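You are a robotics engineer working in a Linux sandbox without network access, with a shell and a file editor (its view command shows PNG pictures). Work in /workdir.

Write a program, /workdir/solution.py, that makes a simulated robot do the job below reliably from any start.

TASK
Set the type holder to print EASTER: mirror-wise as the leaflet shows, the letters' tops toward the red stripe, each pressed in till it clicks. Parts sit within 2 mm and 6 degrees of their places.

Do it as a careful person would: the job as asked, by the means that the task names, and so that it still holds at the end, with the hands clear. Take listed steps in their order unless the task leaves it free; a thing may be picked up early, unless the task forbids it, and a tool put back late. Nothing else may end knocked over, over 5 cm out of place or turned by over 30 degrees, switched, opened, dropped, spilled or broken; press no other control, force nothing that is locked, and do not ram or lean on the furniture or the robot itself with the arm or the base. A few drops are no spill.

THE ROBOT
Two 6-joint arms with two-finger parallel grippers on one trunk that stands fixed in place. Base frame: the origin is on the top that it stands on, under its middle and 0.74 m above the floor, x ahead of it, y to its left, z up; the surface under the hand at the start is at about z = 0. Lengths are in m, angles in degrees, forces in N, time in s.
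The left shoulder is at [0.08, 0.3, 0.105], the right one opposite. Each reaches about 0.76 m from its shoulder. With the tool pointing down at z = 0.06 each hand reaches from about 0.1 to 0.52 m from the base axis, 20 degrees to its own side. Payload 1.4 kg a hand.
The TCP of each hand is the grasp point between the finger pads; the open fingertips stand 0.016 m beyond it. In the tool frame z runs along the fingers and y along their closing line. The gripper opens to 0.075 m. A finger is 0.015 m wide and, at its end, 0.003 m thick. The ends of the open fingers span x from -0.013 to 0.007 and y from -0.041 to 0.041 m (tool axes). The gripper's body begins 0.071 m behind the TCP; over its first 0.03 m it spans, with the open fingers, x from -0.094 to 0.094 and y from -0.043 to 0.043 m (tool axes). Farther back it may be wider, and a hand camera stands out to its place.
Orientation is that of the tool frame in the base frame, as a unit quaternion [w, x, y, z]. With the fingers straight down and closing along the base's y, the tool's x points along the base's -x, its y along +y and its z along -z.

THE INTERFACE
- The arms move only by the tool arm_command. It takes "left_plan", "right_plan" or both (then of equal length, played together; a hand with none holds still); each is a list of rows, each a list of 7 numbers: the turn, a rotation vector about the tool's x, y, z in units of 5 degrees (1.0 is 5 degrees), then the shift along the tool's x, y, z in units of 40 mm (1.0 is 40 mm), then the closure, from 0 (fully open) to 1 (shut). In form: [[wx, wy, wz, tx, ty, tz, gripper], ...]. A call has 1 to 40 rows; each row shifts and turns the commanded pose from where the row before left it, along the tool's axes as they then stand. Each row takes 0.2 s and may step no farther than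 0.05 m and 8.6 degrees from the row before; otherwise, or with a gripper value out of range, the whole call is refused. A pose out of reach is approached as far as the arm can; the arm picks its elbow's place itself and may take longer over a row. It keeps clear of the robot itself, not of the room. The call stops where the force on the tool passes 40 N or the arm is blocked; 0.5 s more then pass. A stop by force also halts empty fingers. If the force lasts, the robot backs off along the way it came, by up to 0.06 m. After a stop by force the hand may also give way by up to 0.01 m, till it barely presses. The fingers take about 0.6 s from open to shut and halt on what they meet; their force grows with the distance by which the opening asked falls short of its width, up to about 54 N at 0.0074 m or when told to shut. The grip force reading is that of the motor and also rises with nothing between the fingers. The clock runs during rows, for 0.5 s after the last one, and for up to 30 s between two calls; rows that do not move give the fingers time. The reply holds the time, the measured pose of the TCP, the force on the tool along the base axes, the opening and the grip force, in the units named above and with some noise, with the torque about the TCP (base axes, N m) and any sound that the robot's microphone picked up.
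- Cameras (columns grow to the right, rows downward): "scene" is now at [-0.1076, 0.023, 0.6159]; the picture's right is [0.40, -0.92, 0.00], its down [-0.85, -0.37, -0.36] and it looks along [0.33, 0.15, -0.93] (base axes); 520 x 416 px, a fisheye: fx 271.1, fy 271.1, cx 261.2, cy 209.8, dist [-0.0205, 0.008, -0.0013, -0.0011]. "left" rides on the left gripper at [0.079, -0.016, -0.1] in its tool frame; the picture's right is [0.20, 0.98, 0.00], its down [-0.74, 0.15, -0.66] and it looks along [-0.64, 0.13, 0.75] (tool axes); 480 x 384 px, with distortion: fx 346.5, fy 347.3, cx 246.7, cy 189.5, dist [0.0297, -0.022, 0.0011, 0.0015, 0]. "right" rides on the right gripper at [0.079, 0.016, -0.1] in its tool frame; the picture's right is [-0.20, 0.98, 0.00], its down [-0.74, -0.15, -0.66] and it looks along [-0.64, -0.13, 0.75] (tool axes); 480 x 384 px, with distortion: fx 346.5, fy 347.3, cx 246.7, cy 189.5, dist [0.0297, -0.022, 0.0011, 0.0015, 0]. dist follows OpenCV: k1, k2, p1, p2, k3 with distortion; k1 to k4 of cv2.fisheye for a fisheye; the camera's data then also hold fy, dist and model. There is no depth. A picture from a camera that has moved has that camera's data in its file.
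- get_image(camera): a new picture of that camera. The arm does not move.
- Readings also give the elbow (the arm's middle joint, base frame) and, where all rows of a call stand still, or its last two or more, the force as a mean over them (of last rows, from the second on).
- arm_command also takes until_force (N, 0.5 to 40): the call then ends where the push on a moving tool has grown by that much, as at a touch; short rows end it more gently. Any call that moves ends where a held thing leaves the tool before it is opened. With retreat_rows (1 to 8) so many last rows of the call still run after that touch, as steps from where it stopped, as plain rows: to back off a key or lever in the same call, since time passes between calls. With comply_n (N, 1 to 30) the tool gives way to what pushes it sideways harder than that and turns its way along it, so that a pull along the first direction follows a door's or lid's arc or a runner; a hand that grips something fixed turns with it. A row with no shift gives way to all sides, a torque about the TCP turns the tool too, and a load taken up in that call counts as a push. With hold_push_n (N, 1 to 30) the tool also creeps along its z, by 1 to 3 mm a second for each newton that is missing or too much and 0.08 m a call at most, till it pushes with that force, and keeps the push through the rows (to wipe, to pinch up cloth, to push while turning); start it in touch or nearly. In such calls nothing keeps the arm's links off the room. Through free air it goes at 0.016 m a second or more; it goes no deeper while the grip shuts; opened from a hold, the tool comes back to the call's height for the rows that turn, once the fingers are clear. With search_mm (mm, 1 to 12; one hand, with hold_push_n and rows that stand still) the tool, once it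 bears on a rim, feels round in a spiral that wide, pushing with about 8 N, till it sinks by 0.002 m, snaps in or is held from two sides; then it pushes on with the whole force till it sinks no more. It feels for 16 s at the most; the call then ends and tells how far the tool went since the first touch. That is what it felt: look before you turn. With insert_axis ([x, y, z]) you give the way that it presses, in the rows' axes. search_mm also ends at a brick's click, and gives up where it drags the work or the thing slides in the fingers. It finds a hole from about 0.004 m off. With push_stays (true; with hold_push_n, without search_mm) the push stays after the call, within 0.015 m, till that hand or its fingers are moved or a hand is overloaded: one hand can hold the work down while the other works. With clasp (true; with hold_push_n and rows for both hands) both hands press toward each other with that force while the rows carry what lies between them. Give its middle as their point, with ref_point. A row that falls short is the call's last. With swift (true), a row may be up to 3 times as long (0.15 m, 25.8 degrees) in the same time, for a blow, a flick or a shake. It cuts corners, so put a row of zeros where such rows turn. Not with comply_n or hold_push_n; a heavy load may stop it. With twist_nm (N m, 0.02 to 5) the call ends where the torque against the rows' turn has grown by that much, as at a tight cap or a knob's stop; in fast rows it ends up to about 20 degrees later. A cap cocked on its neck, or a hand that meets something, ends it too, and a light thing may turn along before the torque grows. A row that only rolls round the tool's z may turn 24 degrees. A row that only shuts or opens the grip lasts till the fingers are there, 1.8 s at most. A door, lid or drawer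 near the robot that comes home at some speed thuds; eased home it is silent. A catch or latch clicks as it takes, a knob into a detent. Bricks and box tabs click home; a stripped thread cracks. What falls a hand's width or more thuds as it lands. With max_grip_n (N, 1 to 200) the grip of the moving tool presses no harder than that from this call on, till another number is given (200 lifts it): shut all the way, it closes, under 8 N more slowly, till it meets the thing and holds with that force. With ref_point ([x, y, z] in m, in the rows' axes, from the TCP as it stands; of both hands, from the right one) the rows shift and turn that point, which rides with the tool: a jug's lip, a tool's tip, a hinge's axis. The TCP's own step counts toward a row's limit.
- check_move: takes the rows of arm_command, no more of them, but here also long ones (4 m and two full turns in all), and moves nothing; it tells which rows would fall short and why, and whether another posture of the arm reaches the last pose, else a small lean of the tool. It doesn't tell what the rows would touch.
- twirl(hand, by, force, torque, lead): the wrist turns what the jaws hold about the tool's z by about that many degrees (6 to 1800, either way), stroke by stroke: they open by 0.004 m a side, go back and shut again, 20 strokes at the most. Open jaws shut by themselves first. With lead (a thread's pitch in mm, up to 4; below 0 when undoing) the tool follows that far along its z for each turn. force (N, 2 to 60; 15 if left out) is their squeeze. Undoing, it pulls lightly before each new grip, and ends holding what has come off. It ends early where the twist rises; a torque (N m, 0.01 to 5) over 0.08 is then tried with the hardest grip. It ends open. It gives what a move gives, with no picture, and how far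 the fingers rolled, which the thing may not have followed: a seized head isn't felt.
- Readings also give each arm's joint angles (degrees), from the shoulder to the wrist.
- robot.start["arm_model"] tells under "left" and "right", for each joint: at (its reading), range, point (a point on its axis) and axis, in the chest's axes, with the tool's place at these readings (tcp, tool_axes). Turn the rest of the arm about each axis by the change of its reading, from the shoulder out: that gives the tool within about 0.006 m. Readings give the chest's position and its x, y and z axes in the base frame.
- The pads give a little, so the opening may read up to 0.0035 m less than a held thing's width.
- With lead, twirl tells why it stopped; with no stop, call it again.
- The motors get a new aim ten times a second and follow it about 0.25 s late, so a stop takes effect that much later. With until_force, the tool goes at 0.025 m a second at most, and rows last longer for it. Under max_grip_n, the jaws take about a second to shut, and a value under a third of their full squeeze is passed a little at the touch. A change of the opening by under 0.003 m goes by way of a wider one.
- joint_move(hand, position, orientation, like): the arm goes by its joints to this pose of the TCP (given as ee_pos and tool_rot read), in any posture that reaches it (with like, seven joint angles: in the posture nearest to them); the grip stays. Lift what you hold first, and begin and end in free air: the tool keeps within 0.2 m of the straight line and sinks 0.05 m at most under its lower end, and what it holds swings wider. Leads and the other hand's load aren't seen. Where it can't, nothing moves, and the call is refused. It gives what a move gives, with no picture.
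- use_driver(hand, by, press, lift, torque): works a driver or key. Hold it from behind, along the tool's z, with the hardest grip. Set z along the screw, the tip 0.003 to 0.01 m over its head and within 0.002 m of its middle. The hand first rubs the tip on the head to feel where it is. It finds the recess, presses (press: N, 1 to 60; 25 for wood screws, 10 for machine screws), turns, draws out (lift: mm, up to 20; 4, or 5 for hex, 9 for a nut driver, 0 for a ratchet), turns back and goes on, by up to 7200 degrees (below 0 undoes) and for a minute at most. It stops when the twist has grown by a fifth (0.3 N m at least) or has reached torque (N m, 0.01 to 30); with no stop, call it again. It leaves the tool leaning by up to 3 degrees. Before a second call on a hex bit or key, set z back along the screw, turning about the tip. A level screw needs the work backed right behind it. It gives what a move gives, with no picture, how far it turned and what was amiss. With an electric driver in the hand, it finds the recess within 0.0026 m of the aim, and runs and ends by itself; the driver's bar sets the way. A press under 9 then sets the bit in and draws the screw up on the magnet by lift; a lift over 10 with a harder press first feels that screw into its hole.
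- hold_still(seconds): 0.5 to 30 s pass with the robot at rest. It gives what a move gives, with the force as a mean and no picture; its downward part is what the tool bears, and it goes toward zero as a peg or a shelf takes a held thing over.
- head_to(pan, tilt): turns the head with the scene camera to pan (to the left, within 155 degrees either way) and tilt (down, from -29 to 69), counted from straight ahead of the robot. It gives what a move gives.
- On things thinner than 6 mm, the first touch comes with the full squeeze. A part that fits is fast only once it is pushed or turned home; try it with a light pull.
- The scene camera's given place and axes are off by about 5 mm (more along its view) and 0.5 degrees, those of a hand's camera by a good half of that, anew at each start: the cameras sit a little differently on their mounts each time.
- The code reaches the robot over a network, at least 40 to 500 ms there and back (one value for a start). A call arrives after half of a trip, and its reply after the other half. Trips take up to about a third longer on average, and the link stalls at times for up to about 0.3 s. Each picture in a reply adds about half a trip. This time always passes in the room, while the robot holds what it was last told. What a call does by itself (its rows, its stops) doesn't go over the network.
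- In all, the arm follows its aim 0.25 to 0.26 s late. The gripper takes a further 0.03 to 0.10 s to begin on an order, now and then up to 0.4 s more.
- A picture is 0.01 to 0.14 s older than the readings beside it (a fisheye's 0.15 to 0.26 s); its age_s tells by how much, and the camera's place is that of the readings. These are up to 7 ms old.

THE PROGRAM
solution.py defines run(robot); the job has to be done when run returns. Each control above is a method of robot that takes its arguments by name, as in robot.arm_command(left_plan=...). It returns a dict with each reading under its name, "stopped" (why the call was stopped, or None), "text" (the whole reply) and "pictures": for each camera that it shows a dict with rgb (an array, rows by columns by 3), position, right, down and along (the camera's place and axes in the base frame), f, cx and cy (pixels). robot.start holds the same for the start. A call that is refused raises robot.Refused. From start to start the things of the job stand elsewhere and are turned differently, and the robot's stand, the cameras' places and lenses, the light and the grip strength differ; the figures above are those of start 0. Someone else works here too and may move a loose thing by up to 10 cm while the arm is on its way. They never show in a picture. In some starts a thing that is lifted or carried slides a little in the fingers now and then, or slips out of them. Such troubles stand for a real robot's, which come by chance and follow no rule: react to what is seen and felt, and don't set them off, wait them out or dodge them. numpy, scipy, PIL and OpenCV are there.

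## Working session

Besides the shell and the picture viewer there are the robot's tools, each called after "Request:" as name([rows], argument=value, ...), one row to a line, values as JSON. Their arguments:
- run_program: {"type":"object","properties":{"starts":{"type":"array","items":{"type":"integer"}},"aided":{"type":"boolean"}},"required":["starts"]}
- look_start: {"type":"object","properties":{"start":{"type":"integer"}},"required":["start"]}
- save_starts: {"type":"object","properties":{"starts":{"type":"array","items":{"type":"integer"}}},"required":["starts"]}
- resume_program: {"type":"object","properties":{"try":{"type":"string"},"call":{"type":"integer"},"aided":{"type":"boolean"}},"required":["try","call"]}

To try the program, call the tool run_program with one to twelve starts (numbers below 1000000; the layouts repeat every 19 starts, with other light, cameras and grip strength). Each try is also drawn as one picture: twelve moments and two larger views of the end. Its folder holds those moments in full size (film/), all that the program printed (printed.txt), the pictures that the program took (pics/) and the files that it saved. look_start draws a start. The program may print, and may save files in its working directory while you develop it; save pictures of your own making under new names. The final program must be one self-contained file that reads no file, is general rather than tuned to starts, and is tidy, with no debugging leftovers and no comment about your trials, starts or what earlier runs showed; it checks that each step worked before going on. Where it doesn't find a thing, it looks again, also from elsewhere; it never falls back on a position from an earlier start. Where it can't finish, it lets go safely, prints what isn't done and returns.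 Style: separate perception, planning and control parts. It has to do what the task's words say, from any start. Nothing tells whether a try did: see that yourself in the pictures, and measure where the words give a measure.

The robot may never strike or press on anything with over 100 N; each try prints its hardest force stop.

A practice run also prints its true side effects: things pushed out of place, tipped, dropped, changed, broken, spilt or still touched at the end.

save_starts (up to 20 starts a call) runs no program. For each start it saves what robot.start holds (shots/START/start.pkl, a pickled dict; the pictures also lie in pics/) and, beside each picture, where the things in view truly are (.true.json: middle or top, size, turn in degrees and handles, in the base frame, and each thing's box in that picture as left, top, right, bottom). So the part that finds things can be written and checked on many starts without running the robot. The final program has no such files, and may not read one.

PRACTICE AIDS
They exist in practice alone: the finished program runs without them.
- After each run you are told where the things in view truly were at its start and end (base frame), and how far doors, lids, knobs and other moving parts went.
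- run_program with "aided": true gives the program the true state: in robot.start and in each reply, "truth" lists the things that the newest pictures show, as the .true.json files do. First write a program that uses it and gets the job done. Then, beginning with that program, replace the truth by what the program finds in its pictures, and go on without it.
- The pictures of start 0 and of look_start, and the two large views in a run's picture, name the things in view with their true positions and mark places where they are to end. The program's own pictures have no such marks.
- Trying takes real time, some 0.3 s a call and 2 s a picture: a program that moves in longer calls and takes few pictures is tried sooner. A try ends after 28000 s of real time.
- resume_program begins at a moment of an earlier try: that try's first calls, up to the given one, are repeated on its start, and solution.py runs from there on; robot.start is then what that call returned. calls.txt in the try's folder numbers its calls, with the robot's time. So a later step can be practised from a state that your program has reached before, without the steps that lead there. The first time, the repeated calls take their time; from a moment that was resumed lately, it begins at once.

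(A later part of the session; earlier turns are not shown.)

Request:
run_program(starts=[304,305,306,307,308,309,310,311,312,313])

```text
start 304: the program ran to its end; ended at 529 s after 305 calls; force stops 0; side effects: none; picture: runs/036_start304/film.png
truly, at the start (base frame, m): letter e block middle [0.199, 0.233, 0.02], turned -18.0 degrees; letter a block middle [0.19, 0.088, 0.02], turned -138.0 degrees; letter s block middle [0.185, -0.109, 0.02], turned -142.0 degrees; letter t block middle [0.376, -0.135, 0.02], turned 75.0 degrees; letter e block middle [0.084, 0.041, 0.014], turned -96.0 degrees; letter r block middle [0.29, 0.152, 0.02], turned -53.0 degrees; letter y block middle [0.34, -0.235, 0.02], turned -90.0 degrees; letter p block middle [0.245, -0.17, 0.02], turned -90.0 degrees; letter stamp leaflet middle [0.557, 0.078, 0.133], turned -93.0 degrees; glue bottle middle [0.63, -0.5, 0.088], turned -110.0 degrees; project board middle [0.29, -0.02, 0.003], turned -90.0 degrees; type holder middle [0.265, -0.02, 0.017], turned -90.0 degrees; masking tape middle [0.52, -0.58, 0.013], turned 110.0 degrees; egg-shaped soap middle [0.22, 0.64, 0.009], turned -170.0 degrees
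truly, at the end (base frame, m): letter e block middle [0.265, 0.021, 0.034], turned -90.0 degrees; letter a block middle [0.264, -0.06, 0.034], turned -91.0 degrees; letter s block middle [0.264, -0.033, 0.034], turned -91.0 degrees; letter t block middle [0.265, -0.006, 0.034], turned -91.0 degrees; letter e block middle [0.263, -0.087, 0.034], turned -90.0 degrees; letter r block middle [0.265, 0.048, 0.034], turned -90.0 degrees; letter y block middle [0.34, -0.235, 0.02], turned -90.0 degrees; letter p block middle [0.245, -0.17, 0.02], turned -90.0 degrees; masking tape middle [0.52, -0.58, 0.013], turned 110.0 degrees; type holder middle [0.264, -0.02, 0.017], turned -91.0 degrees; project board middle [0.29, -0.02, 0.003], turned -90.0 degrees
EASTER is set: each letter clicked in and was seen in its slot.

start 305: the program ran to its end; ended at 569 s after 342 calls; force stops 0; side effects: none; picture: runs/036_start305/film.png
truly, at the start (base frame, m): letter e block middle [0.342, 0.241, 0.014], turned -134.0 degrees; letter a block middle [0.383, -0.062, 0.02], turned 34.0 degrees; letter s block middle [0.374, -0.014, 0.02], turned -17.0 degrees; letter t block middle [0.262, -0.063, 0.02], turned 179.0 degrees; letter e block middle [0.189, 0.051, 0.011], turned -163.0 degrees; letter r block middle [0.421, -0.109, 0.02], turned -88.0 degrees; letter y block middle [0.39, -0.285, 0.02], turned -90.0 degrees; letter p block middle [0.295, -0.22, 0.02], turned -90.0 degrees; project board middle [0.34, -0.07, 0.003], turned -90.0 degrees; type holder middle [0.315, -0.07, 0.017], turned -90.0 degrees; letter stamp leaflet middle [0.603, -0.114, 0.133], turned -87.0 degrees; egg-shaped soap middle [0.27, 0.59, 0.009], turned -170.0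 degrees; glue bottle middle [0.68, -0.55, 0.088], turned -110.0 degrees; masking tape middle [0.57, -0.63, 0.013], turned 110.0 degrees
truly, at the end (base frame, m): letter e block middle [0.315, -0.029, 0.034], turned -90.0 degrees; letter a block middle [0.315, -0.11, 0.034], turned -90.0 degrees; letter s block middle [0.315, -0.083, 0.034], turned 90.0 degrees; letter t block middle [0.315, -0.056, 0.034], turned -89.0 degrees; letter e block middle [0.315, -0.137, 0.034], turned -90.0 degrees; letter r block middle [0.315, -0.002, 0.034], turned -90.0 degrees; letter p block middle [0.295, -0.22, 0.02], turned -90.0 degrees; letter y block middle [0.39, -0.285, 0.02], turned -90.0 degrees; type holder middle [0.315, -0.07, 0.017], turned -90.0 degrees; project board middle [0.34, -0.07, 0.003], turned -90.0 degrees
Setback with the A: the A is not where it was
EASTER is set: each letter clicked in and was seen in its slot.

start 306: the program ran to its end; ended at 519 s after 312 calls; force stops 0; side effects: none; picture: runs/036_start306/film.png
truly, at the start (base frame, m): letter e block middle [0.257, -0.169, 0.02], turned -151.0 degrees; letter a block middle [0.403, -0.083, 0.02], turned 67.0 degrees; letter s block middle [0.481, 0.171, 0.011], turned -142.0 degrees; letter t block middle [0.244, -0.036, 0.02], turned -79.0 degrees; letter e block middle [0.446, -0.273, 0.02], turned 108.0 degrees; letter r block middle [0.272, 0.02, 0.02], turned 175.0 degrees; letter y block middle [0.39, -0.335, 0.02], turned -90.0 degrees; letter p block middle [0.295, -0.27, 0.02], turned -90.0 degrees; project board middle [0.34, -0.12, 0.003], turned -90.0 degrees; type holder middle [0.315, -0.12, 0.017], turned -90.0 degrees; letter stamp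 leaflet middle [0.593, -0.176, 0.133], turned -93.0 degrees; egg-shaped soap middle [0.27, 0.54, 0.009], turned -170.0 degrees; masking tape middle [0.57, -0.68, 0.013], turned 110.0 degrees
truly, at the end (base frame, m): letter e block middle [0.314, -0.187, 0.034], turned -90.0 degrees; letter a block middle [0.315, -0.16, 0.034], turned -90.0 degrees; letter s block middle [0.315, -0.133, 0.034], turned 89.0 degrees; letter t block middle [0.315, -0.106, 0.034], turned -91.0 degrees; letter e block middle [0.315, -0.079, 0.034], turned -90.0 degrees; letter r block middle [0.316, -0.052, 0.034], turned -90.0 degrees; egg-shaped soap middle [0.27, 0.54, 0.009], turned -170.0 degrees; letter p block middle [0.295, -0.27, 0.02], turned -90.0 degrees; letter y block middle [0.39, -0.335, 0.02], turned -90.0 degrees; type holder middle [0.315, -0.12, 0.017], turned -91.0 degrees; project board middle [0.34, -0.12, 0.003], turned -90.0 degrees
EASTER is set: each letter clicked in and was seen in its slot.

start 307: the program ran to its end; ended at 568 s after 315 calls; force stops 0; side effects: none; picture: runs/036_start307/film.png
truly, at the start (base frame, m): letter e block middle [0.247, 0.107, 0.02], turned -70.0 degrees; letter a block middle [0.451, -0.292, 0.02], turned 148.0 degrees; letter s block middle [0.391, -0.185, 0.02], turned -101.0 degrees; letter t block middle [0.44, -0.038, 0.02], turned 154.0 degrees; letter e block middle [0.226, 0.157, 0.02], turned 106.0 degrees; letter r block middle [0.187, -0.134, 0.011], turned 165.0 degrees; letter y block middle [0.39, -0.335, 0.02], turned -90.0 degrees; letter p block middle [0.295, -0.27, 0.02], turned -90.0 degrees; project board middle [0.34, -0.12, 0.003], turned -90.0 degrees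; type holder middle [0.315, -0.12, 0.017], turned -90.0 degrees; letter stamp leaflet middle [0.609, -0.133, 0.133], turned -95.0 degrees; egg-shaped soap middle [0.27, 0.54, 0.009], turned -170.0 degrees
truly, at the end (base frame, m): letter e block middle [0.314, -0.188, 0.034], turned -90.0 degrees; letter a block middle [0.314, -0.161, 0.034], turned -90.0 degrees; letter s block middle [0.315, -0.134, 0.034], turned -91.0 degrees; letter t block middle [0.315, -0.107, 0.034], turned -89.0 degrees; letter e block middle [0.315, -0.08, 0.034], turned -90.0 degrees; letter r block middle [0.315, -0.053, 0.034], turned -90.0 degrees; egg-shaped soap middle [0.27, 0.54, 0.009], turned -170.0 degrees; letter p block middle [0.295, -0.27, 0.02], turned -90.0 degrees; letter y block middle [0.39, -0.335, 0.02], turned -90.0 degrees; type holder middle [0.315, -0.12, 0.017], turned -90.0 degrees; project board middle [0.34, -0.12, 0.003], turned -90.0 degrees
EASTER is set: each letter clicked in and was seen in its slot.

start 308: the program ran to its end; ended at 499 s after 293 calls; force stops 0; side effects: none; picture: runs/036_start308/film.png
truly, at the start (base frame, m): letter e block middle [0.38, -0.159, 0.02], turned -91.0 degrees; letter a block middle [0.251, -0.229, 0.02], turned 50.0 degrees; letter s block middle [0.387, 0.224, 0.014], turned -75.0 degrees; letter t block middle [0.453, -0.145, 0.02], turned -9.0 degrees; letter e block middle [0.384, -0.078, 0.02], turned 110.0 degrees; letter r block middle [0.35, 0.138, 0.02], turned -115.0 degrees; letter y block middle [0.39, -0.285, 0.02], turned -90.0 degrees; letter p block middle [0.295, -0.22, 0.02], turned -90.0 degrees; letter stamp leaflet middle [0.595, -0.143, 0.133],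 turned -89.0 degrees; project board middle [0.34, -0.07, 0.003], turned -90.0 degrees; type holder middle [0.315, -0.07, 0.017], turned -90.0 degrees; egg-shaped soap middle [0.27, 0.59, 0.009], turned -170.0 degrees; glue bottle middle [0.68, -0.55, 0.088], turned -110.0 degrees; masking tape middle [0.57, -0.63, 0.013], turned 110.0 degrees
truly, at the end (base frame, m): letter e block middle [0.315, -0.029, 0.034], turned -90.0 degrees; letter a block middle [0.314, -0.11, 0.034], turned -90.0 degrees; letter s block middle [0.314, -0.083, 0.034], turned -90.0 degrees; letter t block middle [0.315, -0.056, 0.034], turned -91.0 degrees; letter e block middle [0.314, -0.137, 0.034], turned -90.0 degrees; letter r block middle [0.315, -0.002, 0.034], turned -90.0 degrees; letter p block middle [0.295, -0.22, 0.02], turned -90.0 degrees; letter y block middle [0.39, -0.285, 0.02], turned -90.0 degrees; type holder middle [0.314, -0.07, 0.017], turned -90.0 degrees; project board middle [0.34, -0.07, 0.003], turned -90.0 degrees
EASTER is set: each letter clicked in and was seen in its slot.

start 309: the program ran to its end; ended at 573 s after 273 calls; force stops 0; side effects: none; picture: runs/036_start309/film.png
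truly, at the start (base frame, m): letter e block middle [0.243, -0.095, 0.02], turned -160.0 degrees; letter a block middle [0.272, -0.367, 0.02], turned 89.0 degrees; letter s block middle [0.428, 0.137, 0.02], turned 28.0 degrees; letter t block middle [0.345, -0.263, 0.02], turned -81.0 degrees; letter e block middle [0.376, -0.133, 0.02], turned -48.0 degrees; letter r block middle [0.337, 0.142, 0.02], turned 81.0 degrees; letter y block middle [0.39, -0.335, 0.02], turned -90.0 degrees; letter p block middle [0.295, -0.27, 0.02], turned -90.0 degrees; project board middle [0.34, -0.12, 0.003], turned -90.0 degrees; type holder middle [0.315, -0.12, 0.017], turned -90.0 degrees; egg-shaped soap middle [0.27, 0.54, 0.009], turned -170.0 degrees; letter stamp leaflet middle [0.618, -0.075, 0.133], turned -87.0 degrees; glue bottle middle [0.68, -0.6, 0.088], turned -110.0 degrees
truly, at the end (base frame, m): letter e block middle [0.314, -0.08, 0.034], turned -90.0 degrees; letter a block middle [0.313, -0.161, 0.034], turned -91.0 degrees; letter s block middle [0.313, -0.134, 0.034], turned -91.0 degrees; letter t block middle [0.314, -0.107, 0.034], turned -91.0 degrees; letter e block middle [0.313, -0.188, 0.034], turned -91.0 degrees; letter r block middle [0.314, -0.053, 0.034], turned -91.0 degrees; egg-shaped soap middle [0.27, 0.54, 0.009], turned -170.0 degrees; letter p block middle [0.295, -0.27, 0.02], turned -90.0 degrees; letter y block middle [0.39, -0.335, 0.02], turned -90.0 degrees; type holder middle [0.314, -0.12, 0.017], turned -91.0 degrees; project board middle [0.34, -0.12, 0.003], turned -90.0 degrees
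EASTER is set: each letter clicked in and was seen in its slot.

start 310: the program ran to its end; ended at 474 s after 273 calls; force stops 0; side effects: none; picture: runs/036_start310/film.png
truly, at the start (base frame, m): letter e block middle [0.183, 0.086, 0.02], turned -60.0 degrees; letter a block middle [0.342, -0.149, 0.02], turned -16.0 degrees; letter s block middle [0.358, 0.039, 0.02], turned -160.0 degrees; letter t block middle [0.182, -0.164, 0.02], turned 148.0 degrees; letter e block middle [0.28, 0.116, 0.02], turned 126.0 degrees; letter r block middle [0.172, -0.044, 0.02], turned 129.0 degrees; letter y block middle [0.34, -0.235, 0.02], turned -90.0 degrees; letter p block middle [0.245, -0.17, 0.02], turned -90.0 degrees; letter stamp leaflet middle [0.556, -0.08, 0.133], turned -88.0 degrees; glue bottle middle [0.63, -0.5, 0.088], turned -110.0 degrees; project board middle [0.29, -0.02, 0.003], turned -90.0 degrees; type holder middle [0.265, -0.02, 0.017], turned -90.0 degrees; masking tape middle [0.52, -0.58, 0.013], turned 110.0 degrees; egg-shaped soap middle [0.22, 0.64, 0.009], turned -170.0 degrees
truly, at the end (base frame, m): letter e block middle [0.266, 0.021, 0.034], turned -90.0 degrees; letter a block middle [0.266, -0.06, 0.034], turned -90.0 degrees; letter s block middle [0.266, -0.033, 0.034], turned -90.0 degrees; letter t block middle [0.266, -0.006, 0.034], turned -90.0 degrees; letter e block middle [0.266, -0.087, 0.034], turned -90.0 degrees; letter r block middle [0.267, 0.048, 0.034], turned -90.0 degrees; letter y block middle [0.34, -0.235, 0.02], turned -90.0 degrees; letter p block middle [0.245, -0.17, 0.02], turned -90.0 degrees; masking tape middle [0.52, -0.58, 0.013], turned 110.0 degrees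; type holder middle [0.266, -0.02, 0.017], turned -90.0 degrees; project board middle [0.29, -0.02, 0.003], turned -90.0 degrees
EASTER is set: each letter clicked in and was seen in its slot.

start 311: the program ran to its end; ended at 435 s after 254 calls; force stops 0; side effects: none; picture: runs/036_start311/film.png
truly, at the start (base frame, m): letter e block middle [0.382, 0.083, 0.02], turned 30.0 degrees; letter a block middle [0.37, -0.176, 0.02], turned 78.0 degrees; letter s block middle [0.374, -0.009, 0.02], turned -20.0 degrees; letter t block middle [0.368, -0.241, 0.02], turned -56.0 degrees; letter e block middle [0.374, -0.099, 0.02], turned -167.0 degrees; letter r block middle [0.427, 0.182, 0.016], turned 79.0 degrees; letter y block middle [0.34, -0.285, 0.02], turned -90.0 degrees; letter p block middle [0.245, -0.22, 0.02], turned -90.0 degrees; project board middle [0.29, -0.07, 0.003], turned -90.0 degrees; type holder middle [0.265, -0.07, 0.017], turned -90.0 degrees; letter stamp leaflet middle [0.556, -0.06, 0.133], turned -91.0 degrees; glue bottle middle [0.63, -0.55, 0.088], turned -110.0 degrees; egg-shaped soap middle [0.22, 0.59, 0.009], turned -170.0 degrees
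truly, at the end (base frame, m): letter e block middle [0.264, -0.029, 0.034], turned -91.0 degrees; letter a block middle [0.263, -0.11, 0.034], turned -90.0 degrees; letter s block middle [0.263, -0.083, 0.034], turned -91.0 degrees; letter t block middle [0.264, -0.056, 0.034], turned -91.0 degrees; letter e block middle [0.263, -0.137, 0.034], turned -91.0 degrees; letter r block middle [0.264, -0.002, 0.034], turned -91.0 degrees; letter p block middle [0.245, -0.22, 0.02], turned -90.0 degrees; letter y block middle [0.34, -0.285, 0.02], turned -90.0 degrees; type holder middle [0.264, -0.069, 0.017], turned -91.0 degrees; project board middle [0.29, -0.07, 0.003], turned -90.0 degrees; masking tape middle [0.52, -0.63, 0.013], turned 110.0 degrees
EASTER is set: each letter clicked in and was seen in its slot.

start 312: the program ran to its end; ended at 547 s after 305 calls; force stops 0; side effects: none; picture: runs/036_start312/film.png
truly, at the start (base frame, m): letter e block middle [0.191, 0.133, 0.02], turned 74.0 degrees; letter s block middle [0.34, -0.141, 0.02], turned -106.0 degrees; letter t block middle [0.15, -0.015, 0.011], turned 13.0 degrees; letter e block middle [0.217, 0.209, 0.014], turned 176.0 degrees; letter r block middle [0.377, 0.049, 0.02], turned 60.0 degrees; letter y block middle [0.34, -0.335, 0.02], turned -90.0 degrees; letter stamp leaflet middle [0.553, -0.191, 0.133], turned -90.0 degrees; letter p block middle [0.245, -0.27, 0.02], turned -90.0 degrees; project board middle [0.29, -0.12, 0.003], turned -90.0 degrees; type holder middle [0.265, -0.12, 0.017], turned -90.0 degrees; egg-shaped soap middle [0.22, 0.54, 0.009], turned -170.0 degrees; glue bottle middle [0.63, -0.6, 0.088], turned -110.0 degrees
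truly, at the end (base frame, m): letter e block middle [0.263, -0.187, 0.034], turned -91.0 degrees; letter a block middle [0.264, -0.16, 0.034], turned -91.0 degrees; letter s block middle [0.264, -0.133, 0.034], turned -91.0 degrees; letter t block middle [0.265, -0.106, 0.034], turned -91.0 degrees; letter e block middle [0.265, -0.079, 0.034], turned -91.0 degrees; letter r block middle [0.266, -0.052, 0.034], turned -91.0 degrees; letter p block middle [0.245, -0.27, 0.02], turned -90.0 degrees; letter y block middle [0.34, -0.335, 0.02], turned -90.0 degrees; type holder middle [0.264, -0.119, 0.017], turned -91.0 degrees; project board middle [0.29, -0.12, 0.003], turned -90.0 degrees; masking tape middle [0.52, -0.68, 0.013], turned 110.0 degrees; letter stamp leaflet middle [0.553, -0.191, 0.133], turned -90.0 degrees
EASTER is set: each letter clicked in and was seen in its slot.

start 313: the program ran to its end; ended at 427 s after 231 calls; force stops 0; side effects: none; picture: runs/036_start313/film.png
truly, at the start (base frame, m): letter e block middle [0.233, -0.194, 0.02], turned 173.0 degrees; letter a block middle [0.205, -0.297, 0.017], turned 121.0 degrees; letter s block middle [0.435, -0.188, 0.02], turned 87.0 degrees; letter e block middle [0.431, 0.04, 0.02], turned -137.0 degrees; letter r block middle [0.28, -0.005, 0.02], turned -8.0 degrees; project board middle [0.34, -0.22, 0.003], turned -90.0 degrees; type holder middle [0.315, -0.22, 0.017], turned -90.0 degrees; letter p block middle [0.295, -0.37, 0.02], turned -90.0 degrees; letter y block middle [0.39, -0.435, 0.02], turned -90.0 degrees; letter stamp leaflet middle [0.575, -0.28, 0.133], turned -91.0 degrees
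truly, at the end (base frame, m): letter e block middle [0.311, -0.286, 0.034], turned -92.0 degrees; letter a block middle [0.312, -0.259, 0.034], turned -91.0 degrees; letter s block middle [0.313, -0.232, 0.034], turned -92.0 degrees; letter t block middle [0.314, -0.205, 0.034], turned -92.0 degrees; letter e block middle [0.315, -0.178, 0.034], turned -92.0 degrees; letter r block middle [0.315, -0.151, 0.034], turned -92.0 degrees; egg-shaped soap middle [0.27, 0.44, 0.009], turned -170.0 degrees; letter p block middle [0.295, -0.37, 0.02], turned -90.0 degrees; letter y block middle [0.39, -0.435, 0.02], turned -90.0 degrees; type holder middle [0.313, -0.218, 0.017], turned -92.0 degrees; project board middle [0.34, -0.22, 0.003], turned -90.0 degrees; letter stamp leaflet middle [0.575, -0.28, 0.133], turned -91.0 degrees
EASTER is set: each letter clicked in and was seen in its slot.
```

View /workdir/runs/036_start313/film.png

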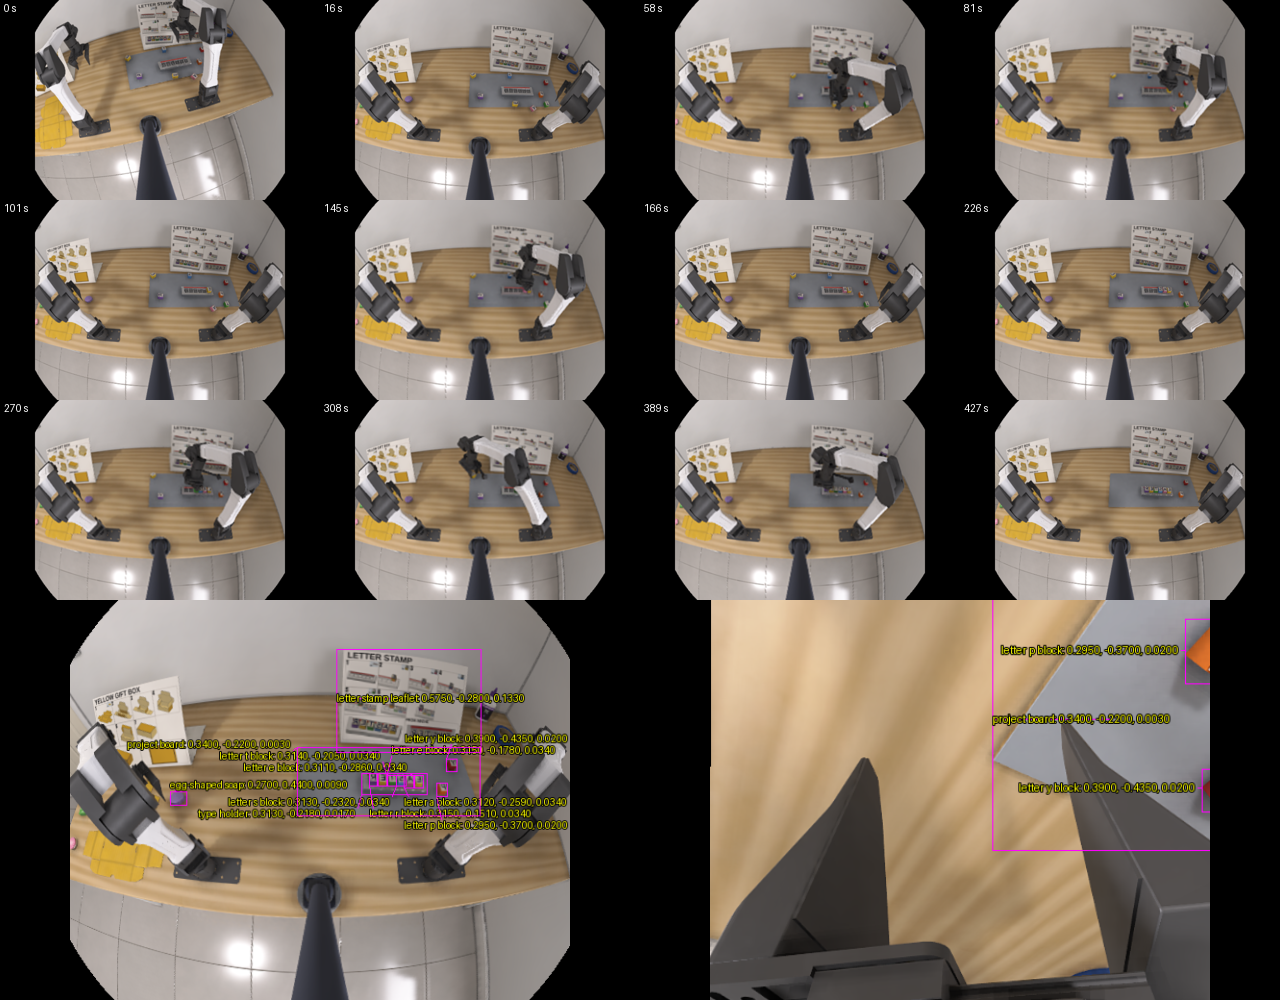

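Request:
run_program(starts=[314,315,316,317,318,319,320,321,322])

```text
start 314: the program ran to its end; ended at 481 s after 276 calls; force stops 0; side effects: none; picture: runs/037_start314/film.png
truly, at the start (base frame, m): letter e block middle [0.352, 0.018, 0.02], turned 47.0 degrees; letter a block middle [0.248, -0.084, 0.02], turned 54.0 degrees; letter s block middle [0.386, -0.063, 0.02], turned -43.0 degrees; letter t block middle [0.142, -0.309, 0.014], turned 142.0 degrees; letter e block middle [0.228, 0.118, 0.018], turned 43.0 degrees; letter r block middle [0.346, 0.075, 0.02], turned 121.0 degrees; letter y block middle [0.39, -0.385, 0.02], turned -90.0 degrees; letter p block middle [0.295, -0.32, 0.02], turned -90.0 degrees; project board middle [0.34, -0.17, 0.003], turned -90.0 degrees; type holder middle [0.315, -0.17, 0.017], turned -90.0 degrees; letter stamp leaflet middle [0.582, -0.158, 0.133], turned -93.0 degrees
truly, at the end (base frame, m): letter e block middle [0.312, -0.237, 0.034], turned -91.0 degrees; letter a block middle [0.313, -0.21, 0.034], turned -91.0 degrees; letter s block middle [0.313, -0.183, 0.034], turned -92.0 degrees; letter t block middle [0.314, -0.156, 0.034], turned -91.0 degrees; letter e block middle [0.314, -0.129, 0.034], turned -92.0 degrees; letter r block middle [0.315, -0.102, 0.034], turned -91.0 degrees; egg-shaped soap middle [0.27, 0.49, 0.009], turned -170.0 degrees; letter p block middle [0.295, -0.32, 0.02], turned -90.0 degrees; letter y block middle [0.39, -0.385, 0.02], turned -90.0 degrees; type holder middle [0.314, -0.17, 0.017], turned -91.0 degrees; project board middle [0.34, -0.17, 0.003], turned -90.0 degrees
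EASTER is set: each letter clicked in and was seen in its slot.

start 315: the program ran to its end; ended at 433 s after 260 calls; force stops 0; side effects: none; picture: runs/037_start315/film.png
truly, at the start (base frame, m): letter e block middle [0.349, -0.068, 0.02], turned 102.0 degrees; letter a block middle [0.276, -0.185, 0.02], turned -67.0 degrees; letter s block middle [0.273, -0.008, 0.02], turned -16.0 degrees; letter t block middle [0.122, -0.098, 0.02], turned 138.0 degrees; letter e block middle [0.339, 0.075, 0.02], turned -35.0 degrees; letter r block middle [0.187, -0.001, 0.02], turned 103.0 degrees; letter stamp leaflet middle [0.493, -0.251, 0.133], turned -93.0 degrees; project board middle [0.24, -0.17, 0.003], turned -90.0 degrees; type holder middle [0.215, -0.17, 0.017], turned -90.0 degrees; letter y block middle [0.29, -0.385, 0.02], turned -90.0 degrees; letter p block middle [0.195, -0.32, 0.02], turned -90.0 degrees; egg-shaped soap middle [0.17, 0.49, 0.009], turned -170.0 degrees
truly, at the end (base frame, m): letter e block middle [0.215, -0.238, 0.034], turned -90.0 degrees; letter a block middle [0.216, -0.211, 0.034], turned -89.0 degrees; letter s block middle [0.216, -0.184, 0.034], turned -91.0 degrees; letter t block middle [0.216, -0.157, 0.034], turned -91.0 degrees; letter e block middle [0.216, -0.13, 0.034], turned -90.0 degrees; letter r block middle [0.216, -0.103, 0.034], turned -90.0 degrees; letter p block middle [0.195, -0.32, 0.02], turned -90.0 degrees; letter y block middle [0.29, -0.385, 0.02], turned -90.0 degrees; type holder middle [0.216, -0.171, 0.017], turned -90.0 degrees; project board middle [0.24, -0.17, 0.003], turned -90.0 degrees; letter stamp leaflet middle [0.493, -0.251, 0.133],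 turned -93.0 degrees; masking tape middle [0.47, -0.73, 0.013], turned 110.0 degrees
EASTER is set: each letter clicked in and was seen in its slot.

start 316: the program ran to its end; ended at 525 s after 316 calls; force stops 0; side effects: none; picture: runs/037_start316/film.png
truly, at the start (base frame, m): letter e block middle [0.433, -0.11, 0.02], turned -51.0 degrees; letter a block middle [0.173, 0.099, 0.014], turned 92.0 degrees; letter s block middle [0.225, 0.139, 0.02], turned 35.0 degrees; letter t block middle [0.444, 0.14, 0.02], turned -70.0 degrees; letter e block middle [0.247, -0.118, 0.02], turned -149.0 degrees; letter r block middle [0.414, 0.308, 0.02], turned 170.0 degrees; letter y block middle [0.39, -0.185, 0.02], turned -90.0 degrees; letter p block middle [0.295, -0.12, 0.02], turned -90.0 degrees; project board middle [0.34, 0.03, 0.003], turned -90.0 degrees; type holder middle [0.315, 0.03, 0.017], turned -90.0 degrees; masking tape middle [0.57, -0.53, 0.013], turned 110.0 degrees; glue bottle middle [0.68, -0.45, 0.088], turned -110.0 degrees; letter stamp leaflet middle [0.591, -0.003, 0.133], turned -93.0 degrees; egg-shaped soap middle [0.27, 0.69, 0.009], turned -170.0 degrees
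truly, at the end (base frame, m): letter e block middle [0.315, 0.071, 0.034], turned -90.0 degrees; letter a block middle [0.314, -0.01, 0.034], turned -89.0 degrees; letter s block middle [0.314, 0.017, 0.034], turned 91.0 degrees; letter t block middle [0.315, 0.044, 0.034], turned -90.0 degrees; letter e block middle [0.314, -0.037, 0.034], turned -90.0 degrees; letter r block middle [0.315, 0.098, 0.034], turned -90.0 degrees; letter y block middle [0.39, -0.185, 0.02], turned -90.0 degrees; letter p block middle [0.295, -0.12, 0.02], turned -90.0 degrees; masking tape middle [0.57, -0.53, 0.013], turned 110.0 degrees; type holder middle [0.314, 0.03, 0.017], turned -90.0 degrees
EASTER is set: each letter clicked in and was seen in its slot.

start 317: the program ran to its end; ended at 447 s after 273 calls; force stops 0; side effects: none; picture: runs/037_start317/film.png
truly, at the start (base frame, m): letter e block middle [0.185, -0.132, 0.02], turned -50.0 degrees; letter a block middle [0.156, -0.226, 0.017], turned -127.0 degrees; letter s block middle [0.384, -0.174, 0.02], turned -137.0 degrees; letter e block middle [0.353, -0.091, 0.02], turned 126.0 degrees; letter r block middle [0.185, 0.072, 0.02], turned -153.0 degrees; letter y block middle [0.34, -0.385, 0.02], turned -90.0 degrees; letter p block middle [0.245, -0.32, 0.02], turned -90.0 degrees; letter stamp leaflet middle [0.559, -0.186, 0.133], turned -97.0 degrees; project board middle [0.29, -0.17, 0.003], turned -90.0 degrees; type holder middle [0.265, -0.17, 0.017], turned -90.0 degrees; egg-shaped soap middle [0.22, 0.49, 0.009], turned -170.0 degrees; glue bottle middle [0.63, -0.65, 0.088], turned -110.0 degrees
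truly, at the end (base frame, m): letter e block middle [0.265, -0.237, 0.034], turned -91.0 degrees; letter a block middle [0.265, -0.21, 0.034], turned -90.0 degrees; letter s block middle [0.265, -0.183, 0.034], turned -91.0 degrees; letter t block middle [0.266, -0.156, 0.034], turned -91.0 degrees; letter e block middle [0.266, -0.129, 0.034], turned -90.0 degrees; letter r block middle [0.266, -0.102, 0.034], turned -91.0 degrees; egg-shaped soap middle [0.22, 0.49, 0.009], turned -170.0 degrees; letter p block middle [0.245, -0.32, 0.02], turned -90.0 degrees; letter y block middle [0.34, -0.385, 0.02], turned -90.0 degrees; type holder middle [0.266, -0.17, 0.017], turned -90.0 degrees; project board middle [0.29, -0.17, 0.003], turned -90.0 degrees
EASTER is set: each letter clicked in and was seen in its slot.

start 318: the program ran to its end; ended at 464 s after 298 calls; force stops 0; side effects: none; picture: runs/037_start318/film.png
truly, at the start (base frame, m): letter e block middle [0.439, -0.242, 0.02], turned -41.0 degrees; letter a block middle [0.418, -0.174, 0.02], turned 45.0 degrees; letter s block middle [0.305, 0.103, 0.02], turned 73.0 degrees; letter t block middle [0.378, -0.083, 0.02], turned 154.0 degrees; letter e block middle [0.388, -0.229, 0.02], turned -59.0 degrees; letter r block middle [0.433, 0.01, 0.02], turned 158.0 degrees; letter y block middle [0.39, -0.385, 0.02], turned -90.0 degrees; letter p block middle [0.295, -0.32, 0.02], turned -90.0 degrees; project board middle [0.34, -0.17, 0.003], turned -90.0 degrees; type holder middle [0.315, -0.17, 0.017], turned -90.0 degrees; letter stamp leaflet middle [0.6, -0.084, 0.133], turned -85.0 degrees
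truly, at the end (base frame, m): letter e block middle [0.314, -0.129, 0.034], turned -91.0 degrees; letter a block middle [0.314, -0.21, 0.034], turned -90.0 degrees; letter s block middle [0.314, -0.183, 0.034], turned 90.0 degrees; letter t block middle [0.314, -0.156, 0.034], turned -90.0 degrees; letter e block middle [0.314, -0.237, 0.034], turned -90.0 degrees; letter r block middle [0.314, -0.102, 0.034], turned -90.0 degrees; egg-shaped soap middle [0.27, 0.49, 0.009], turned -170.0 degrees; letter p block middle [0.295, -0.32, 0.02], turned -90.0 degrees; letter y block middle [0.39, -0.385, 0.02], turned -90.0 degrees; type holder middle [0.314, -0.169, 0.017], turned -90.0 degrees; project board middle [0.34, -0.17, 0.003], turned -90.0 degrees
EASTER is set: each letter clicked in and was seen in its slot.

start 319: the program ran to its end; ended at 525 s after 295 calls; force stops 0; side effects: none; picture: runs/037_start319/film.png
truly, at the start (base frame, m): letter e block middle [0.394, 0.152, 0.014], turned 144.0 degrees; letter s block middle [0.185, -0.174, 0.02], turned 68.0 degrees; letter t block middle [0.345, -0.2, 0.02], turned -19.0 degrees; letter e block middle [0.078, -0.15, 0.014], turned -26.0 degrees; letter r block middle [0.389, -0.126, 0.02], turned 170.0 degrees; letter y block middle [0.34, -0.385, 0.02], turned -90.0 degrees; letter p block middle [0.245, -0.32, 0.02], turned -90.0 degrees; project board middle [0.29, -0.17, 0.003], turned -90.0 degrees; type holder middle [0.265, -0.17, 0.017], turned -90.0 degrees; letter stamp leaflet middle [0.553, -0.072, 0.133], turned -88.0 degrees; egg-shaped soap middle [0.22, 0.49, 0.009], turned -170.0 degrees; glue bottle middle [0.63, -0.65, 0.088], turned -110.0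 degrees
truly, at the end (base frame, m): letter e block middle [0.265, -0.129, 0.034], turned -90.0 degrees; letter a block middle [0.265, -0.21, 0.034], turned -89.0 degrees; letter s block middle [0.265, -0.183, 0.034], turned 90.0 degrees; letter t block middle [0.265, -0.156, 0.034], turned -90.0 degrees; letter e block middle [0.265, -0.237, 0.034], turned -90.0 degrees; letter r block middle [0.265, -0.102, 0.034], turned -89.0 degrees; egg-shaped soap middle [0.22, 0.49, 0.009], turned -170.0 degrees; letter p block middle [0.245, -0.32, 0.02], turned -90.0 degrees; letter y block middle [0.34, -0.385, 0.02], turned -90.0 degrees; type holder middle [0.265, -0.17, 0.017], turned -90.0 degrees; project board middle [0.29, -0.17, 0.003], turned -90.0 degrees
EASTER is set: each letter clicked in and was seen in its slot.

start 320: the program ran to its end; ended at 409 s after 241 calls; force stops 0; side effects: none; picture: runs/037_start320/film.png
truly, at the start (base frame, m): letter e block middle [0.352, 0.04, 0.02], turned -82.0 degrees; letter a block middle [0.349, -0.113, 0.02], turned -75.0 degrees; letter s block middle [0.353, -0.299, 0.02], turned 120.0 degrees; letter t block middle [0.382, -0.225, 0.02], turned 131.0 degrees; letter e block middle [0.207, -0.188, 0.02], turned -85.0 degrees; letter r block middle [0.205, 0.104, 0.014], turned 2.0 degrees; letter stamp leaflet middle [0.553, -0.227, 0.133], turned -85.0 degrees; project board middle [0.29, -0.22, 0.003], turned -90.0 degrees; letter y block middle [0.34, -0.435, 0.02], turned -90.0 degrees; type holder middle [0.265, -0.22, 0.017], turned -90.0 degrees; letter p block middle [0.245, -0.37, 0.02], turned -90.0 degrees
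truly, at the end (base frame, m): letter e block middle [0.266, -0.18, 0.034], turned -90.0 degrees; letter a block middle [0.265, -0.261, 0.034], turned -91.0 degrees; letter s block middle [0.265, -0.234, 0.034], turned -91.0 degrees; letter t block middle [0.266, -0.207, 0.034], turned -91.0 degrees; letter e block middle [0.265, -0.288, 0.034], turned -91.0 degrees; letter r block middle [0.266, -0.153, 0.034], turned -91.0 degrees; egg-shaped soap middle [0.22, 0.44, 0.009], turned -170.0 degrees; letter p block middle [0.245, -0.37, 0.02], turned -90.0 degrees; letter y block middle [0.34, -0.435, 0.02], turned -90.0 degrees; type holder middle [0.265, -0.221, 0.017], turned -91.0 degrees; project board middle [0.29, -0.22, 0.003], turned -90.0 degrees; letter stamp leaflet middle [0.553, -0.227, 0.133], turned -85.0 degrees
EASTER is set: each letter clicked in and was seen in its slot.

start 321: the program ran to its end; ended at 671 s after 361 calls; force stops 0; side effects: none; picture: runs/037_start321/film.png
truly, at the start (base frame, m): letter e block middle [0.109, 0.061, 0.017], turned -116.0 degrees; letter a block middle [0.351, -0.244, 0.02], turned 148.0 degrees; letter s block middle [0.098, -0.041, 0.011], turned 164.0 degrees; letter t block middle [0.277, -0.123, 0.02], turned 31.0 degrees; letter e block middle [0.348, -0.071, 0.02], turned 96.0 degrees; letter r block middle [0.125, 0.009, 0.02], turned 119.0 degrees; letter y block middle [0.29, -0.335, 0.02], turned -90.0 degrees; letter stamp leaflet middle [0.493, -0.157, 0.133], turned -89.0 degrees; letter p block middle [0.195, -0.27, 0.02], turned -90.0 degrees; project board middle [0.24, -0.12, 0.003], turned -90.0 degrees; type holder middle [0.215, -0.12, 0.017],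 turned -90.0 degrees; egg-shaped soap middle [0.17, 0.54, 0.009], turned -170.0 degrees; glue bottle middle [0.58, -0.6, 0.088], turned -110.0 degrees; masking tape middle [0.47, -0.68, 0.013], turned 110.0 degrees
truly, at the end (base frame, m): letter e block middle [0.216, -0.081, 0.034], turned -90.0 degrees; letter a block middle [0.215, -0.162, 0.034], turned -90.0 degrees; letter s block middle [0.215, -0.135, 0.034], turned 89.0 degrees; letter t block middle [0.216, -0.108, 0.034], turned -90.0 degrees; letter e block middle [0.215, -0.189, 0.034], turned -91.0 degrees; letter r block middle [0.216, -0.054, 0.034], turned -90.0 degrees; letter y block middle [0.29, -0.336, 0.02], turned -90.0 degrees; letter p block middle [0.195, -0.271, 0.02], turned -90.0 degrees; type holder middle [0.215, -0.122, 0.017], turned -90.0 degrees; project board middle [0.24, -0.121, 0.003], turned -90.0 degrees; masking tape middle [0.47, -0.68, 0.013], turned 110.0 degrees; letter stamp leaflet middle [0.493, -0.157, 0.133], turned -89.0 degrees; glue bottle middle [0.58, -0.6, 0.088], turned -110.0 degrees
Setback with the T: the T slipped out of the fingers
Setback with the T: stopped in row 1 (right hand): the held thing left the tool; the commanded pose is now the measured one
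EASTER is set: each letter clicked in and was seen in its slot.

start 322: the program ran to its end; ended at 767 s after 338 calls; force stops 0; side effects: none; picture: runs/037_start322/film.png
truly, at the start (base frame, m): letter e block middle [0.204, 0.159, 0.014], turned 7.0 degrees; letter a block middle [0.377, -0.064, 0.02], turned 77.0 degrees; letter s block middle [0.241, -0.155, 0.02], turned -96.0 degrees; letter t block middle [0.377, -0.274, 0.02], turned -126.0 degrees; letter e block middle [0.24, -0.254, 0.02], turned 126.0 degrees; letter r block middle [0.239, -0.043, 0.02], turned -136.0 degrees; letter y block middle [0.39, -0.385, 0.02], turned -90.0 degrees; letter p block middle [0.295, -0.32, 0.02], turned -90.0 degrees; project board middle [0.34, -0.17, 0.003], turned -90.0 degrees; type holder middle [0.315, -0.17, 0.017], turned -90.0 degrees; letter stamp leaflet middle [0.597, -0.047, 0.133], turned -90.0 degrees
truly, at the end (base frame, m): letter e block middle [0.316, -0.129, 0.034], turned -90.0 degrees; letter a block middle [0.315, -0.21, 0.034], turned -90.0 degrees; letter s block middle [0.315, -0.183, 0.034], turned -90.0 degrees; letter t block middle [0.316, -0.156, 0.034], turned -90.0 degrees; letter e block middle [0.315, -0.237, 0.034], turned -91.0 degrees; letter r block middle [0.239, -0.043, 0.02], turned -137.0 degrees; egg-shaped soap middle [0.27, 0.49, 0.009], turned -170.0 degrees; letter p block middle [0.295, -0.32, 0.02], turned -90.0 degrees; letter y block middle [0.39, -0.385, 0.02], turned -90.0 degrees; type holder middle [0.316, -0.169, 0.017], turned -90.0 degrees; project board middle [0.34, -0.17, 0.003], turned -90.0 degrees
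Setback with the R: no hand can take the R
Setback with the R: no hand can take the R
Setback with the R: no hand can take the R
Setback with the R: no hand can take the R
Setback with the R: no hand can take the R
Setback with the R: no hand can take the R
Setback with the R: no hand can take the R
Setback with the R: no hand can take the R
Setback with the R: no hand can take the R
Setback with the R: no hand can take the R
Setback with the R: no hand can take the R
Setback with the R: no hand can take the R
Setback with the R: no hand can take the R
Setback with the R: no hand can take the R
Setback with the R: no hand can take the R
Setback with the R: no hand can take the R
Setback with the R: no hand can take the R
Setback with the R: no hand can take the R
Setback: the holder is not where it was
Setback: the holder is not where it was
Not done: letter 6 (R), not set.
Not done: letter 1 (E), not seen in its slot.
Not done: letter 2 (A), not seen in its slot.
Not done: letter 3 (S), not seen in its slot.
Not done: letter 4 (T), not seen in its slot.
Not done: letter 5 (E), not seen in its slot.
```

View /workdir/runs/037_start322/film.png

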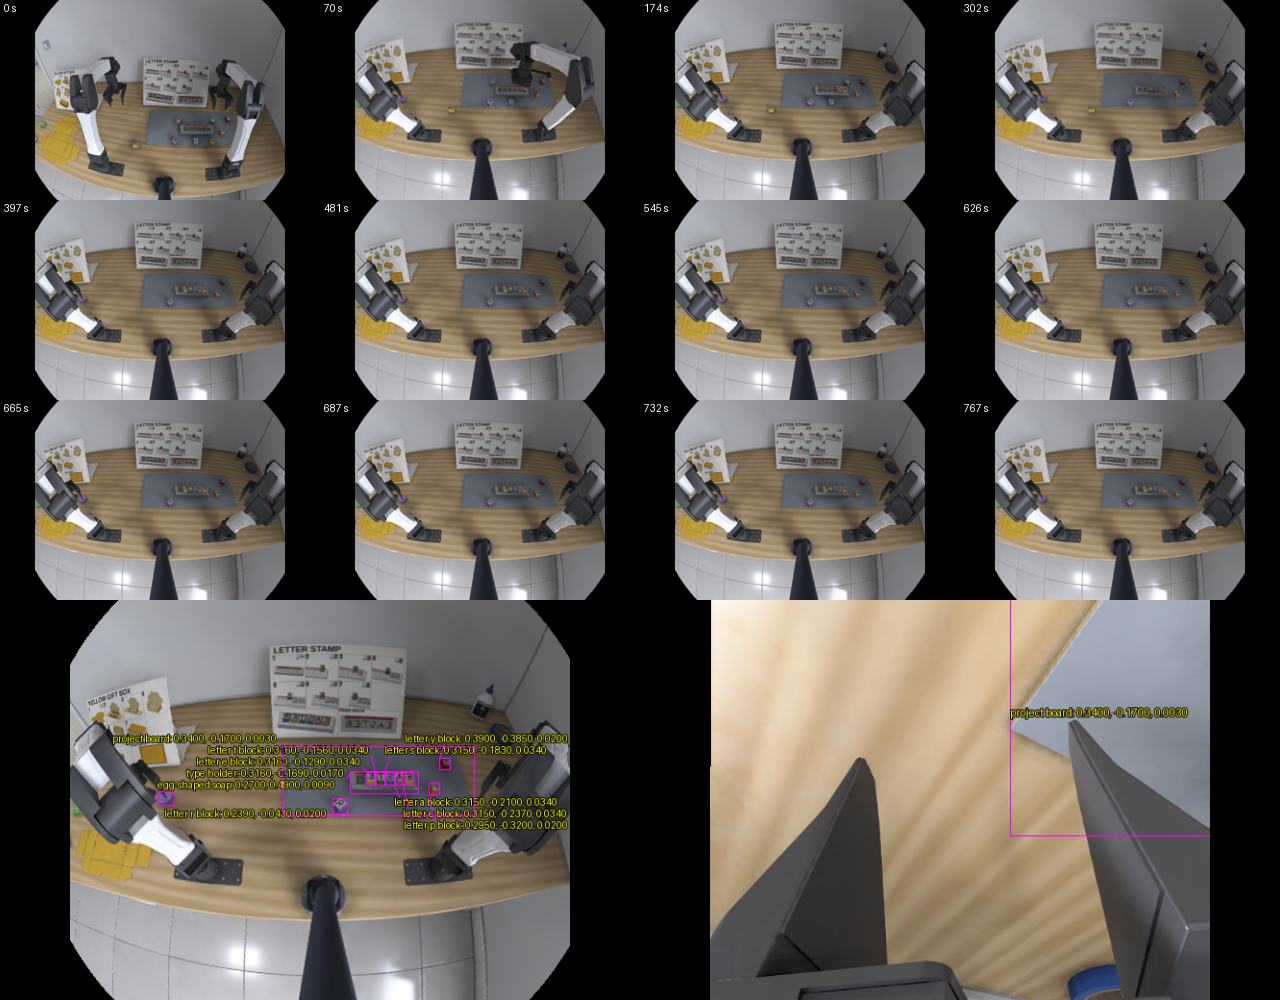

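```bash
cd /workdir; sed -n '195,262p' runs/037_start322/calls.txt | cut -c1-80 | paste - - ; ls runs/037_start322/pics/*.png | xargs -n1 basename | tail -90 | tr '\n' ' '; cat dev/p4_scene.py
```

```text
195 372.9 s arm_command	196 373.2 s get_image
197 374.1 s get_image	198 376.6 s get_image
199 378.5 s check_move	200 383.9 s arm_command
201 384.2 s get_image	202 389.5 s check_move
203 395.1 s arm_command	204 396.4 s arm_command
205 396.7 s get_image	206 397.4 s get_image
207 399.4 s check_move	208 404.8 s arm_command
209 406.0 s arm_command	210 406.3 s get_image
211 411.7 s check_move	212 417.3 s arm_command
213 417.6 s get_image	214 418.4 s get_image
215 420.4 s check_move	216 426.0 s arm_command
217 426.4 s get_image	218 431.7 s check_move
219 437.3 s arm_command	220 437.6 s get_image
221 438.4 s get_image	222 440.5 s check_move
223 446.1 s arm_command	224 447.3 s arm_command
225 447.6 s get_image	226 452.9 s check_move
227 458.5 s arm_command	228 458.8 s get_image
229 459.6 s get_image	230 461.4 s check_move
231 467.3 s arm_command	232 468.5 s arm_command
233 468.8 s get_image	234 473.9 s check_move
235 479.7 s arm_command	236 480.0 s get_image
237 480.8 s get_image	238 482.9 s check_move
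239 490.8 s arm_command	240 491.0 s get_image
241 496.4 s check_move	242 504.2 s arm_command
243 504.5 s get_image	244 505.2 s get_image
245 507.2 s check_move	246 513.0 s arm_command
247 513.2 s get_image	248 518.4 s check_move
249 524.2 s arm_command	250 524.5 s get_image
251 525.3 s get_image	252 527.3 s check_move
253 533.1 s arm_command	254 533.5 s get_image
255 538.6 s check_move	256 544.5 s arm_command
257 544.8 s get_image	258 545.5 s get_image
259 547.5 s check_move	260 553.1 s arm_command
261 553.4 s get_image	262 558.7 s check_move
131_right.png 133_right.png 135_right.png 137_right.png 140_right.png 142_right.png 144_right.png 154_scene.png 155_scene.png 158_right.png 162_right.png 164_right.png 167_right.png 172_right.png 174_right.png 176_right.png 178_right.png 180_right.png 182_right.png 192_scene.png 193_scene.png 196_right.png 201_right.png 203_right.png 206_right.png 211_right.png 213_right.png 215_right.png 217_right.png 219_right.png 221_right.png 230_scene.png 231_scene.png 232_scene.png 235_right.png 239_scene.png 240_scene.png 244_right.png 247_scene.png 248_scene.png 251_right.png 254_scene.png 255_scene.png 259_right.png 262_scene.png 263_scene.png 267_right.png 270_scene.png 271_scene.png 274_right.png 277_scene.png 278_scene.png 281_right.png 284_scene.png 285_scene.png 288_right.png 291_scene.png 292_scene.png 295_right.png 299_scene.png 300_scene.png 303_right.png 306_scene.png 307_scene.png 310_right.png 313_scene.png 314_scene.png 317_right.png 320_scene.png 321_scene.png 324_right.png 327_scene.png 328_scene.png 331_right.png 334_scene.png 335_scene.png 338_right.png 341_scene.png 342_scene.png 345_right.png 348_scene.png 349_scene.png 352_right.png 356_scene.png 357_scene.png 360_right.png 363_right.png 366_scene.png 367_scene.png 370_right.png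 # ======================================================================================
# Perception of the whole table.
# ======================================================================================

FINE_STEP = 2.5 * MM


def top_view(view, camera, height, step):
    """A grid of points on a level over the whole work area, and their pixels."""
    xs, ys = np.arange(-0.04, 0.68, step), np.arange(-0.62, 0.62, step)
    points = np.stack([*np.meshgrid(xs, ys, indexing="ij"), np.full((len(xs), len(ys)), height)], -1)
    return points, view.project(apply(inverse(camera), points))


def find_outline(view, camera, edges, height, step, yaws):
    """Poses on a level at which the picture has edges like these, as (score, pose), best first."""
    points, pixels = top_view(view, camera, height, step)
    cues, which = np.unique(edges.cue, return_inverse=True)
    shown = ndimage.binary_erosion(sample(view.hidden, pixels) == 0, iterations=2)[..., None]
    images = [ndimage.gaussian_filter(sample(view.channel(cue), pixels), 1.0) for cue in cues]
    slopes = [np.stack(np.gradient(image), -1) for image in images]
    directions = np.concatenate([shown * slope / (np.linalg.norm(slope, axis=2, keepdims=True) + 0.02)
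                                 for slope in slopes], 2).astype(np.float32)
    radius = int(np.linalg.norm(edges.points, axis=1).max() / step) + 1
    directions = np.pad(directions, ((radius, radius), (radius, radius), (0, 0)))
    found = []
    for yaw in yaws:
        rows, columns = np.round(apply(turn(Z, yaw), edges.points)[:, :2] / step).astype(int).T + radius
        kernel = np.zeros((2 * radius + 1, 2 * radius + 1, len(cues), 2), np.float32)
        np.add.at(kernel, (rows, columns, which), apply(turn(Z, yaw), edges.inward)[:, :2] / len(rows))
        scores = cv2.matchTemplate(directions, kernel.reshape(*kernel.shape[:2], -1), cv2.TM_CCORR)
        best = np.unravel_index(np.argmax(scores), scores.shape)
        found.append((scores[best], shift(points[best]) @ turn(Z, yaw)))
    return sorted(found, key=lambda item: -item[0])


def find_holder(view, camera, yaws, filled):
    """The best fit of the holder anywhere in a picture, for these yaws."""
    guesses = []
    for _, pose in find_outline(view, camera, HOLDER_EDGES, HOLDER_TOP, FINE_STEP, yaws):
        if len(guesses) < 4 and not any(is_near(pose, other, 8 * MM, 12) for other in guesses):
            guesses.append(pose)
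    fits = [fit_holder(view, inverse(camera) @ guess, 3 * MM, filled) for guess in guesses]
    return max(fits, key=lambda fit: fit.count * fit.support)


def shows_holder(fit, expected=False):
    """Whether a fit is good enough; less will do where the holder was just seen, as the hand hides much of it."""
    least_support, least_count = (0.56, 55) if expected else (0.62, 80)
    return fit.support > least_support and fit.count > least_count


def find_board(view, camera):
    score, pose = find_outline(view, camera, BOARD_EDGES, BOARD_THICKNESS, 5 * MM, range(0, 180, 2))[0]
    return pose if score > 0.25 else None


def find_leaflet(view, camera):
    score, pose = find_outline(view, camera, LEAFLET_EDGES, 0, 5 * MM, range(-140, -38, 2))[0]
    return pose if score > 0.45 else None


def colour_spots(view, points, pixels, excluded):
    """Patches of a body's colour in a top view, as (letter, point), the largest first."""
    spots = []
    for letter in BODY_CHROMA:
        colour = sample(view.likeness(letter) * (excluded == 0), pixels)
        near, wide = (ndimage.uniform_filter(colour, size) * (size * FINE_STEP) ** 2 for size in (13, 25))
        area = near - 0.7 * (wide - near)
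        peaked = ndimage.gaussian_filter(colour, 3)
        peaks = (peaked == ndimage.maximum_filter(peaked, 13)) & (area > 35 * MM * MM)
        spots += [(size, letter, point) for size, point in zip(area[peaks], points[peaks])]
    return [spot[1:] for spot in sorted(spots, key=lambda spot: -spot[0])]


def busy_spots(view, points, pixels, excluded):
    """Block-sized patches with edges in all directions, in a top view of the bench between the arms."""
    free = (sample(excluded, pixels) == 0) & (clearances(ROBOT_BOXES, points[:, :, None] * [1, 1, 0]).min(-1) > 18 * MM)
    down, across = np.gradient(sample(np.log(view.smooth.mean(2) + 12), pixels)) * free
    a, b, c = (ndimage.gaussian_filter(product, 3.5) for product in (down * down, across * across, down * across))
    weaker = (a + b) / 2 - np.hypot((a - b) / 2, c)
    peaks = (weaker == ndimage.maximum_filter(weaker, 11)) & (weaker > 0.042 ** 2)
    return points[peaks & (np.abs(points[..., 0] - 0.18) < 0.15) & (np.abs(points[..., 1]) < 0.24)]


def spot_blocks(view, camera, world):
    """Rough places of the loose blocks in a picture from high up.

    Their sides tell their letters; one that shows only its face gets the letter UNKNOWN.
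    """
    points, pixels = top_view(view, camera, 18 * MM, FINE_STEP)
    excluded = view.hidden | fixture_mask(view, camera, world, 2)
    holder = box_corners(np.r_[-HOLDER_HALF, -HOLDER_HEIGHT], np.r_[HOLDER_HALF, 0])
    covered = view.outline(apply(inverse(camera) @ world.holder, holder), 3) | fixture_mask(view, camera, world, 4)
    spots = [(letter, point + 7 * MM * unit((point - camera[:3, 3]) * [1, 1, 0]), 22 * MM)
             for letter, point in colour_spots(view, points, pixels, excluded)]
    spots += [(UNKNOWN, point, 32 * MM) for point in busy_spots(view, points, pixels, excluded | covered)]
    blocks = []
    for letter, place, spacing in spots:
        if world.is_in_work_area(place) and all(level_distance(place, block.place) > spacing for block in blocks):
            blocks.append(Block(letter, shift([*place[:2], world.floor_height(place) + BLOCK_HALF[2]])))
    return blocks
```

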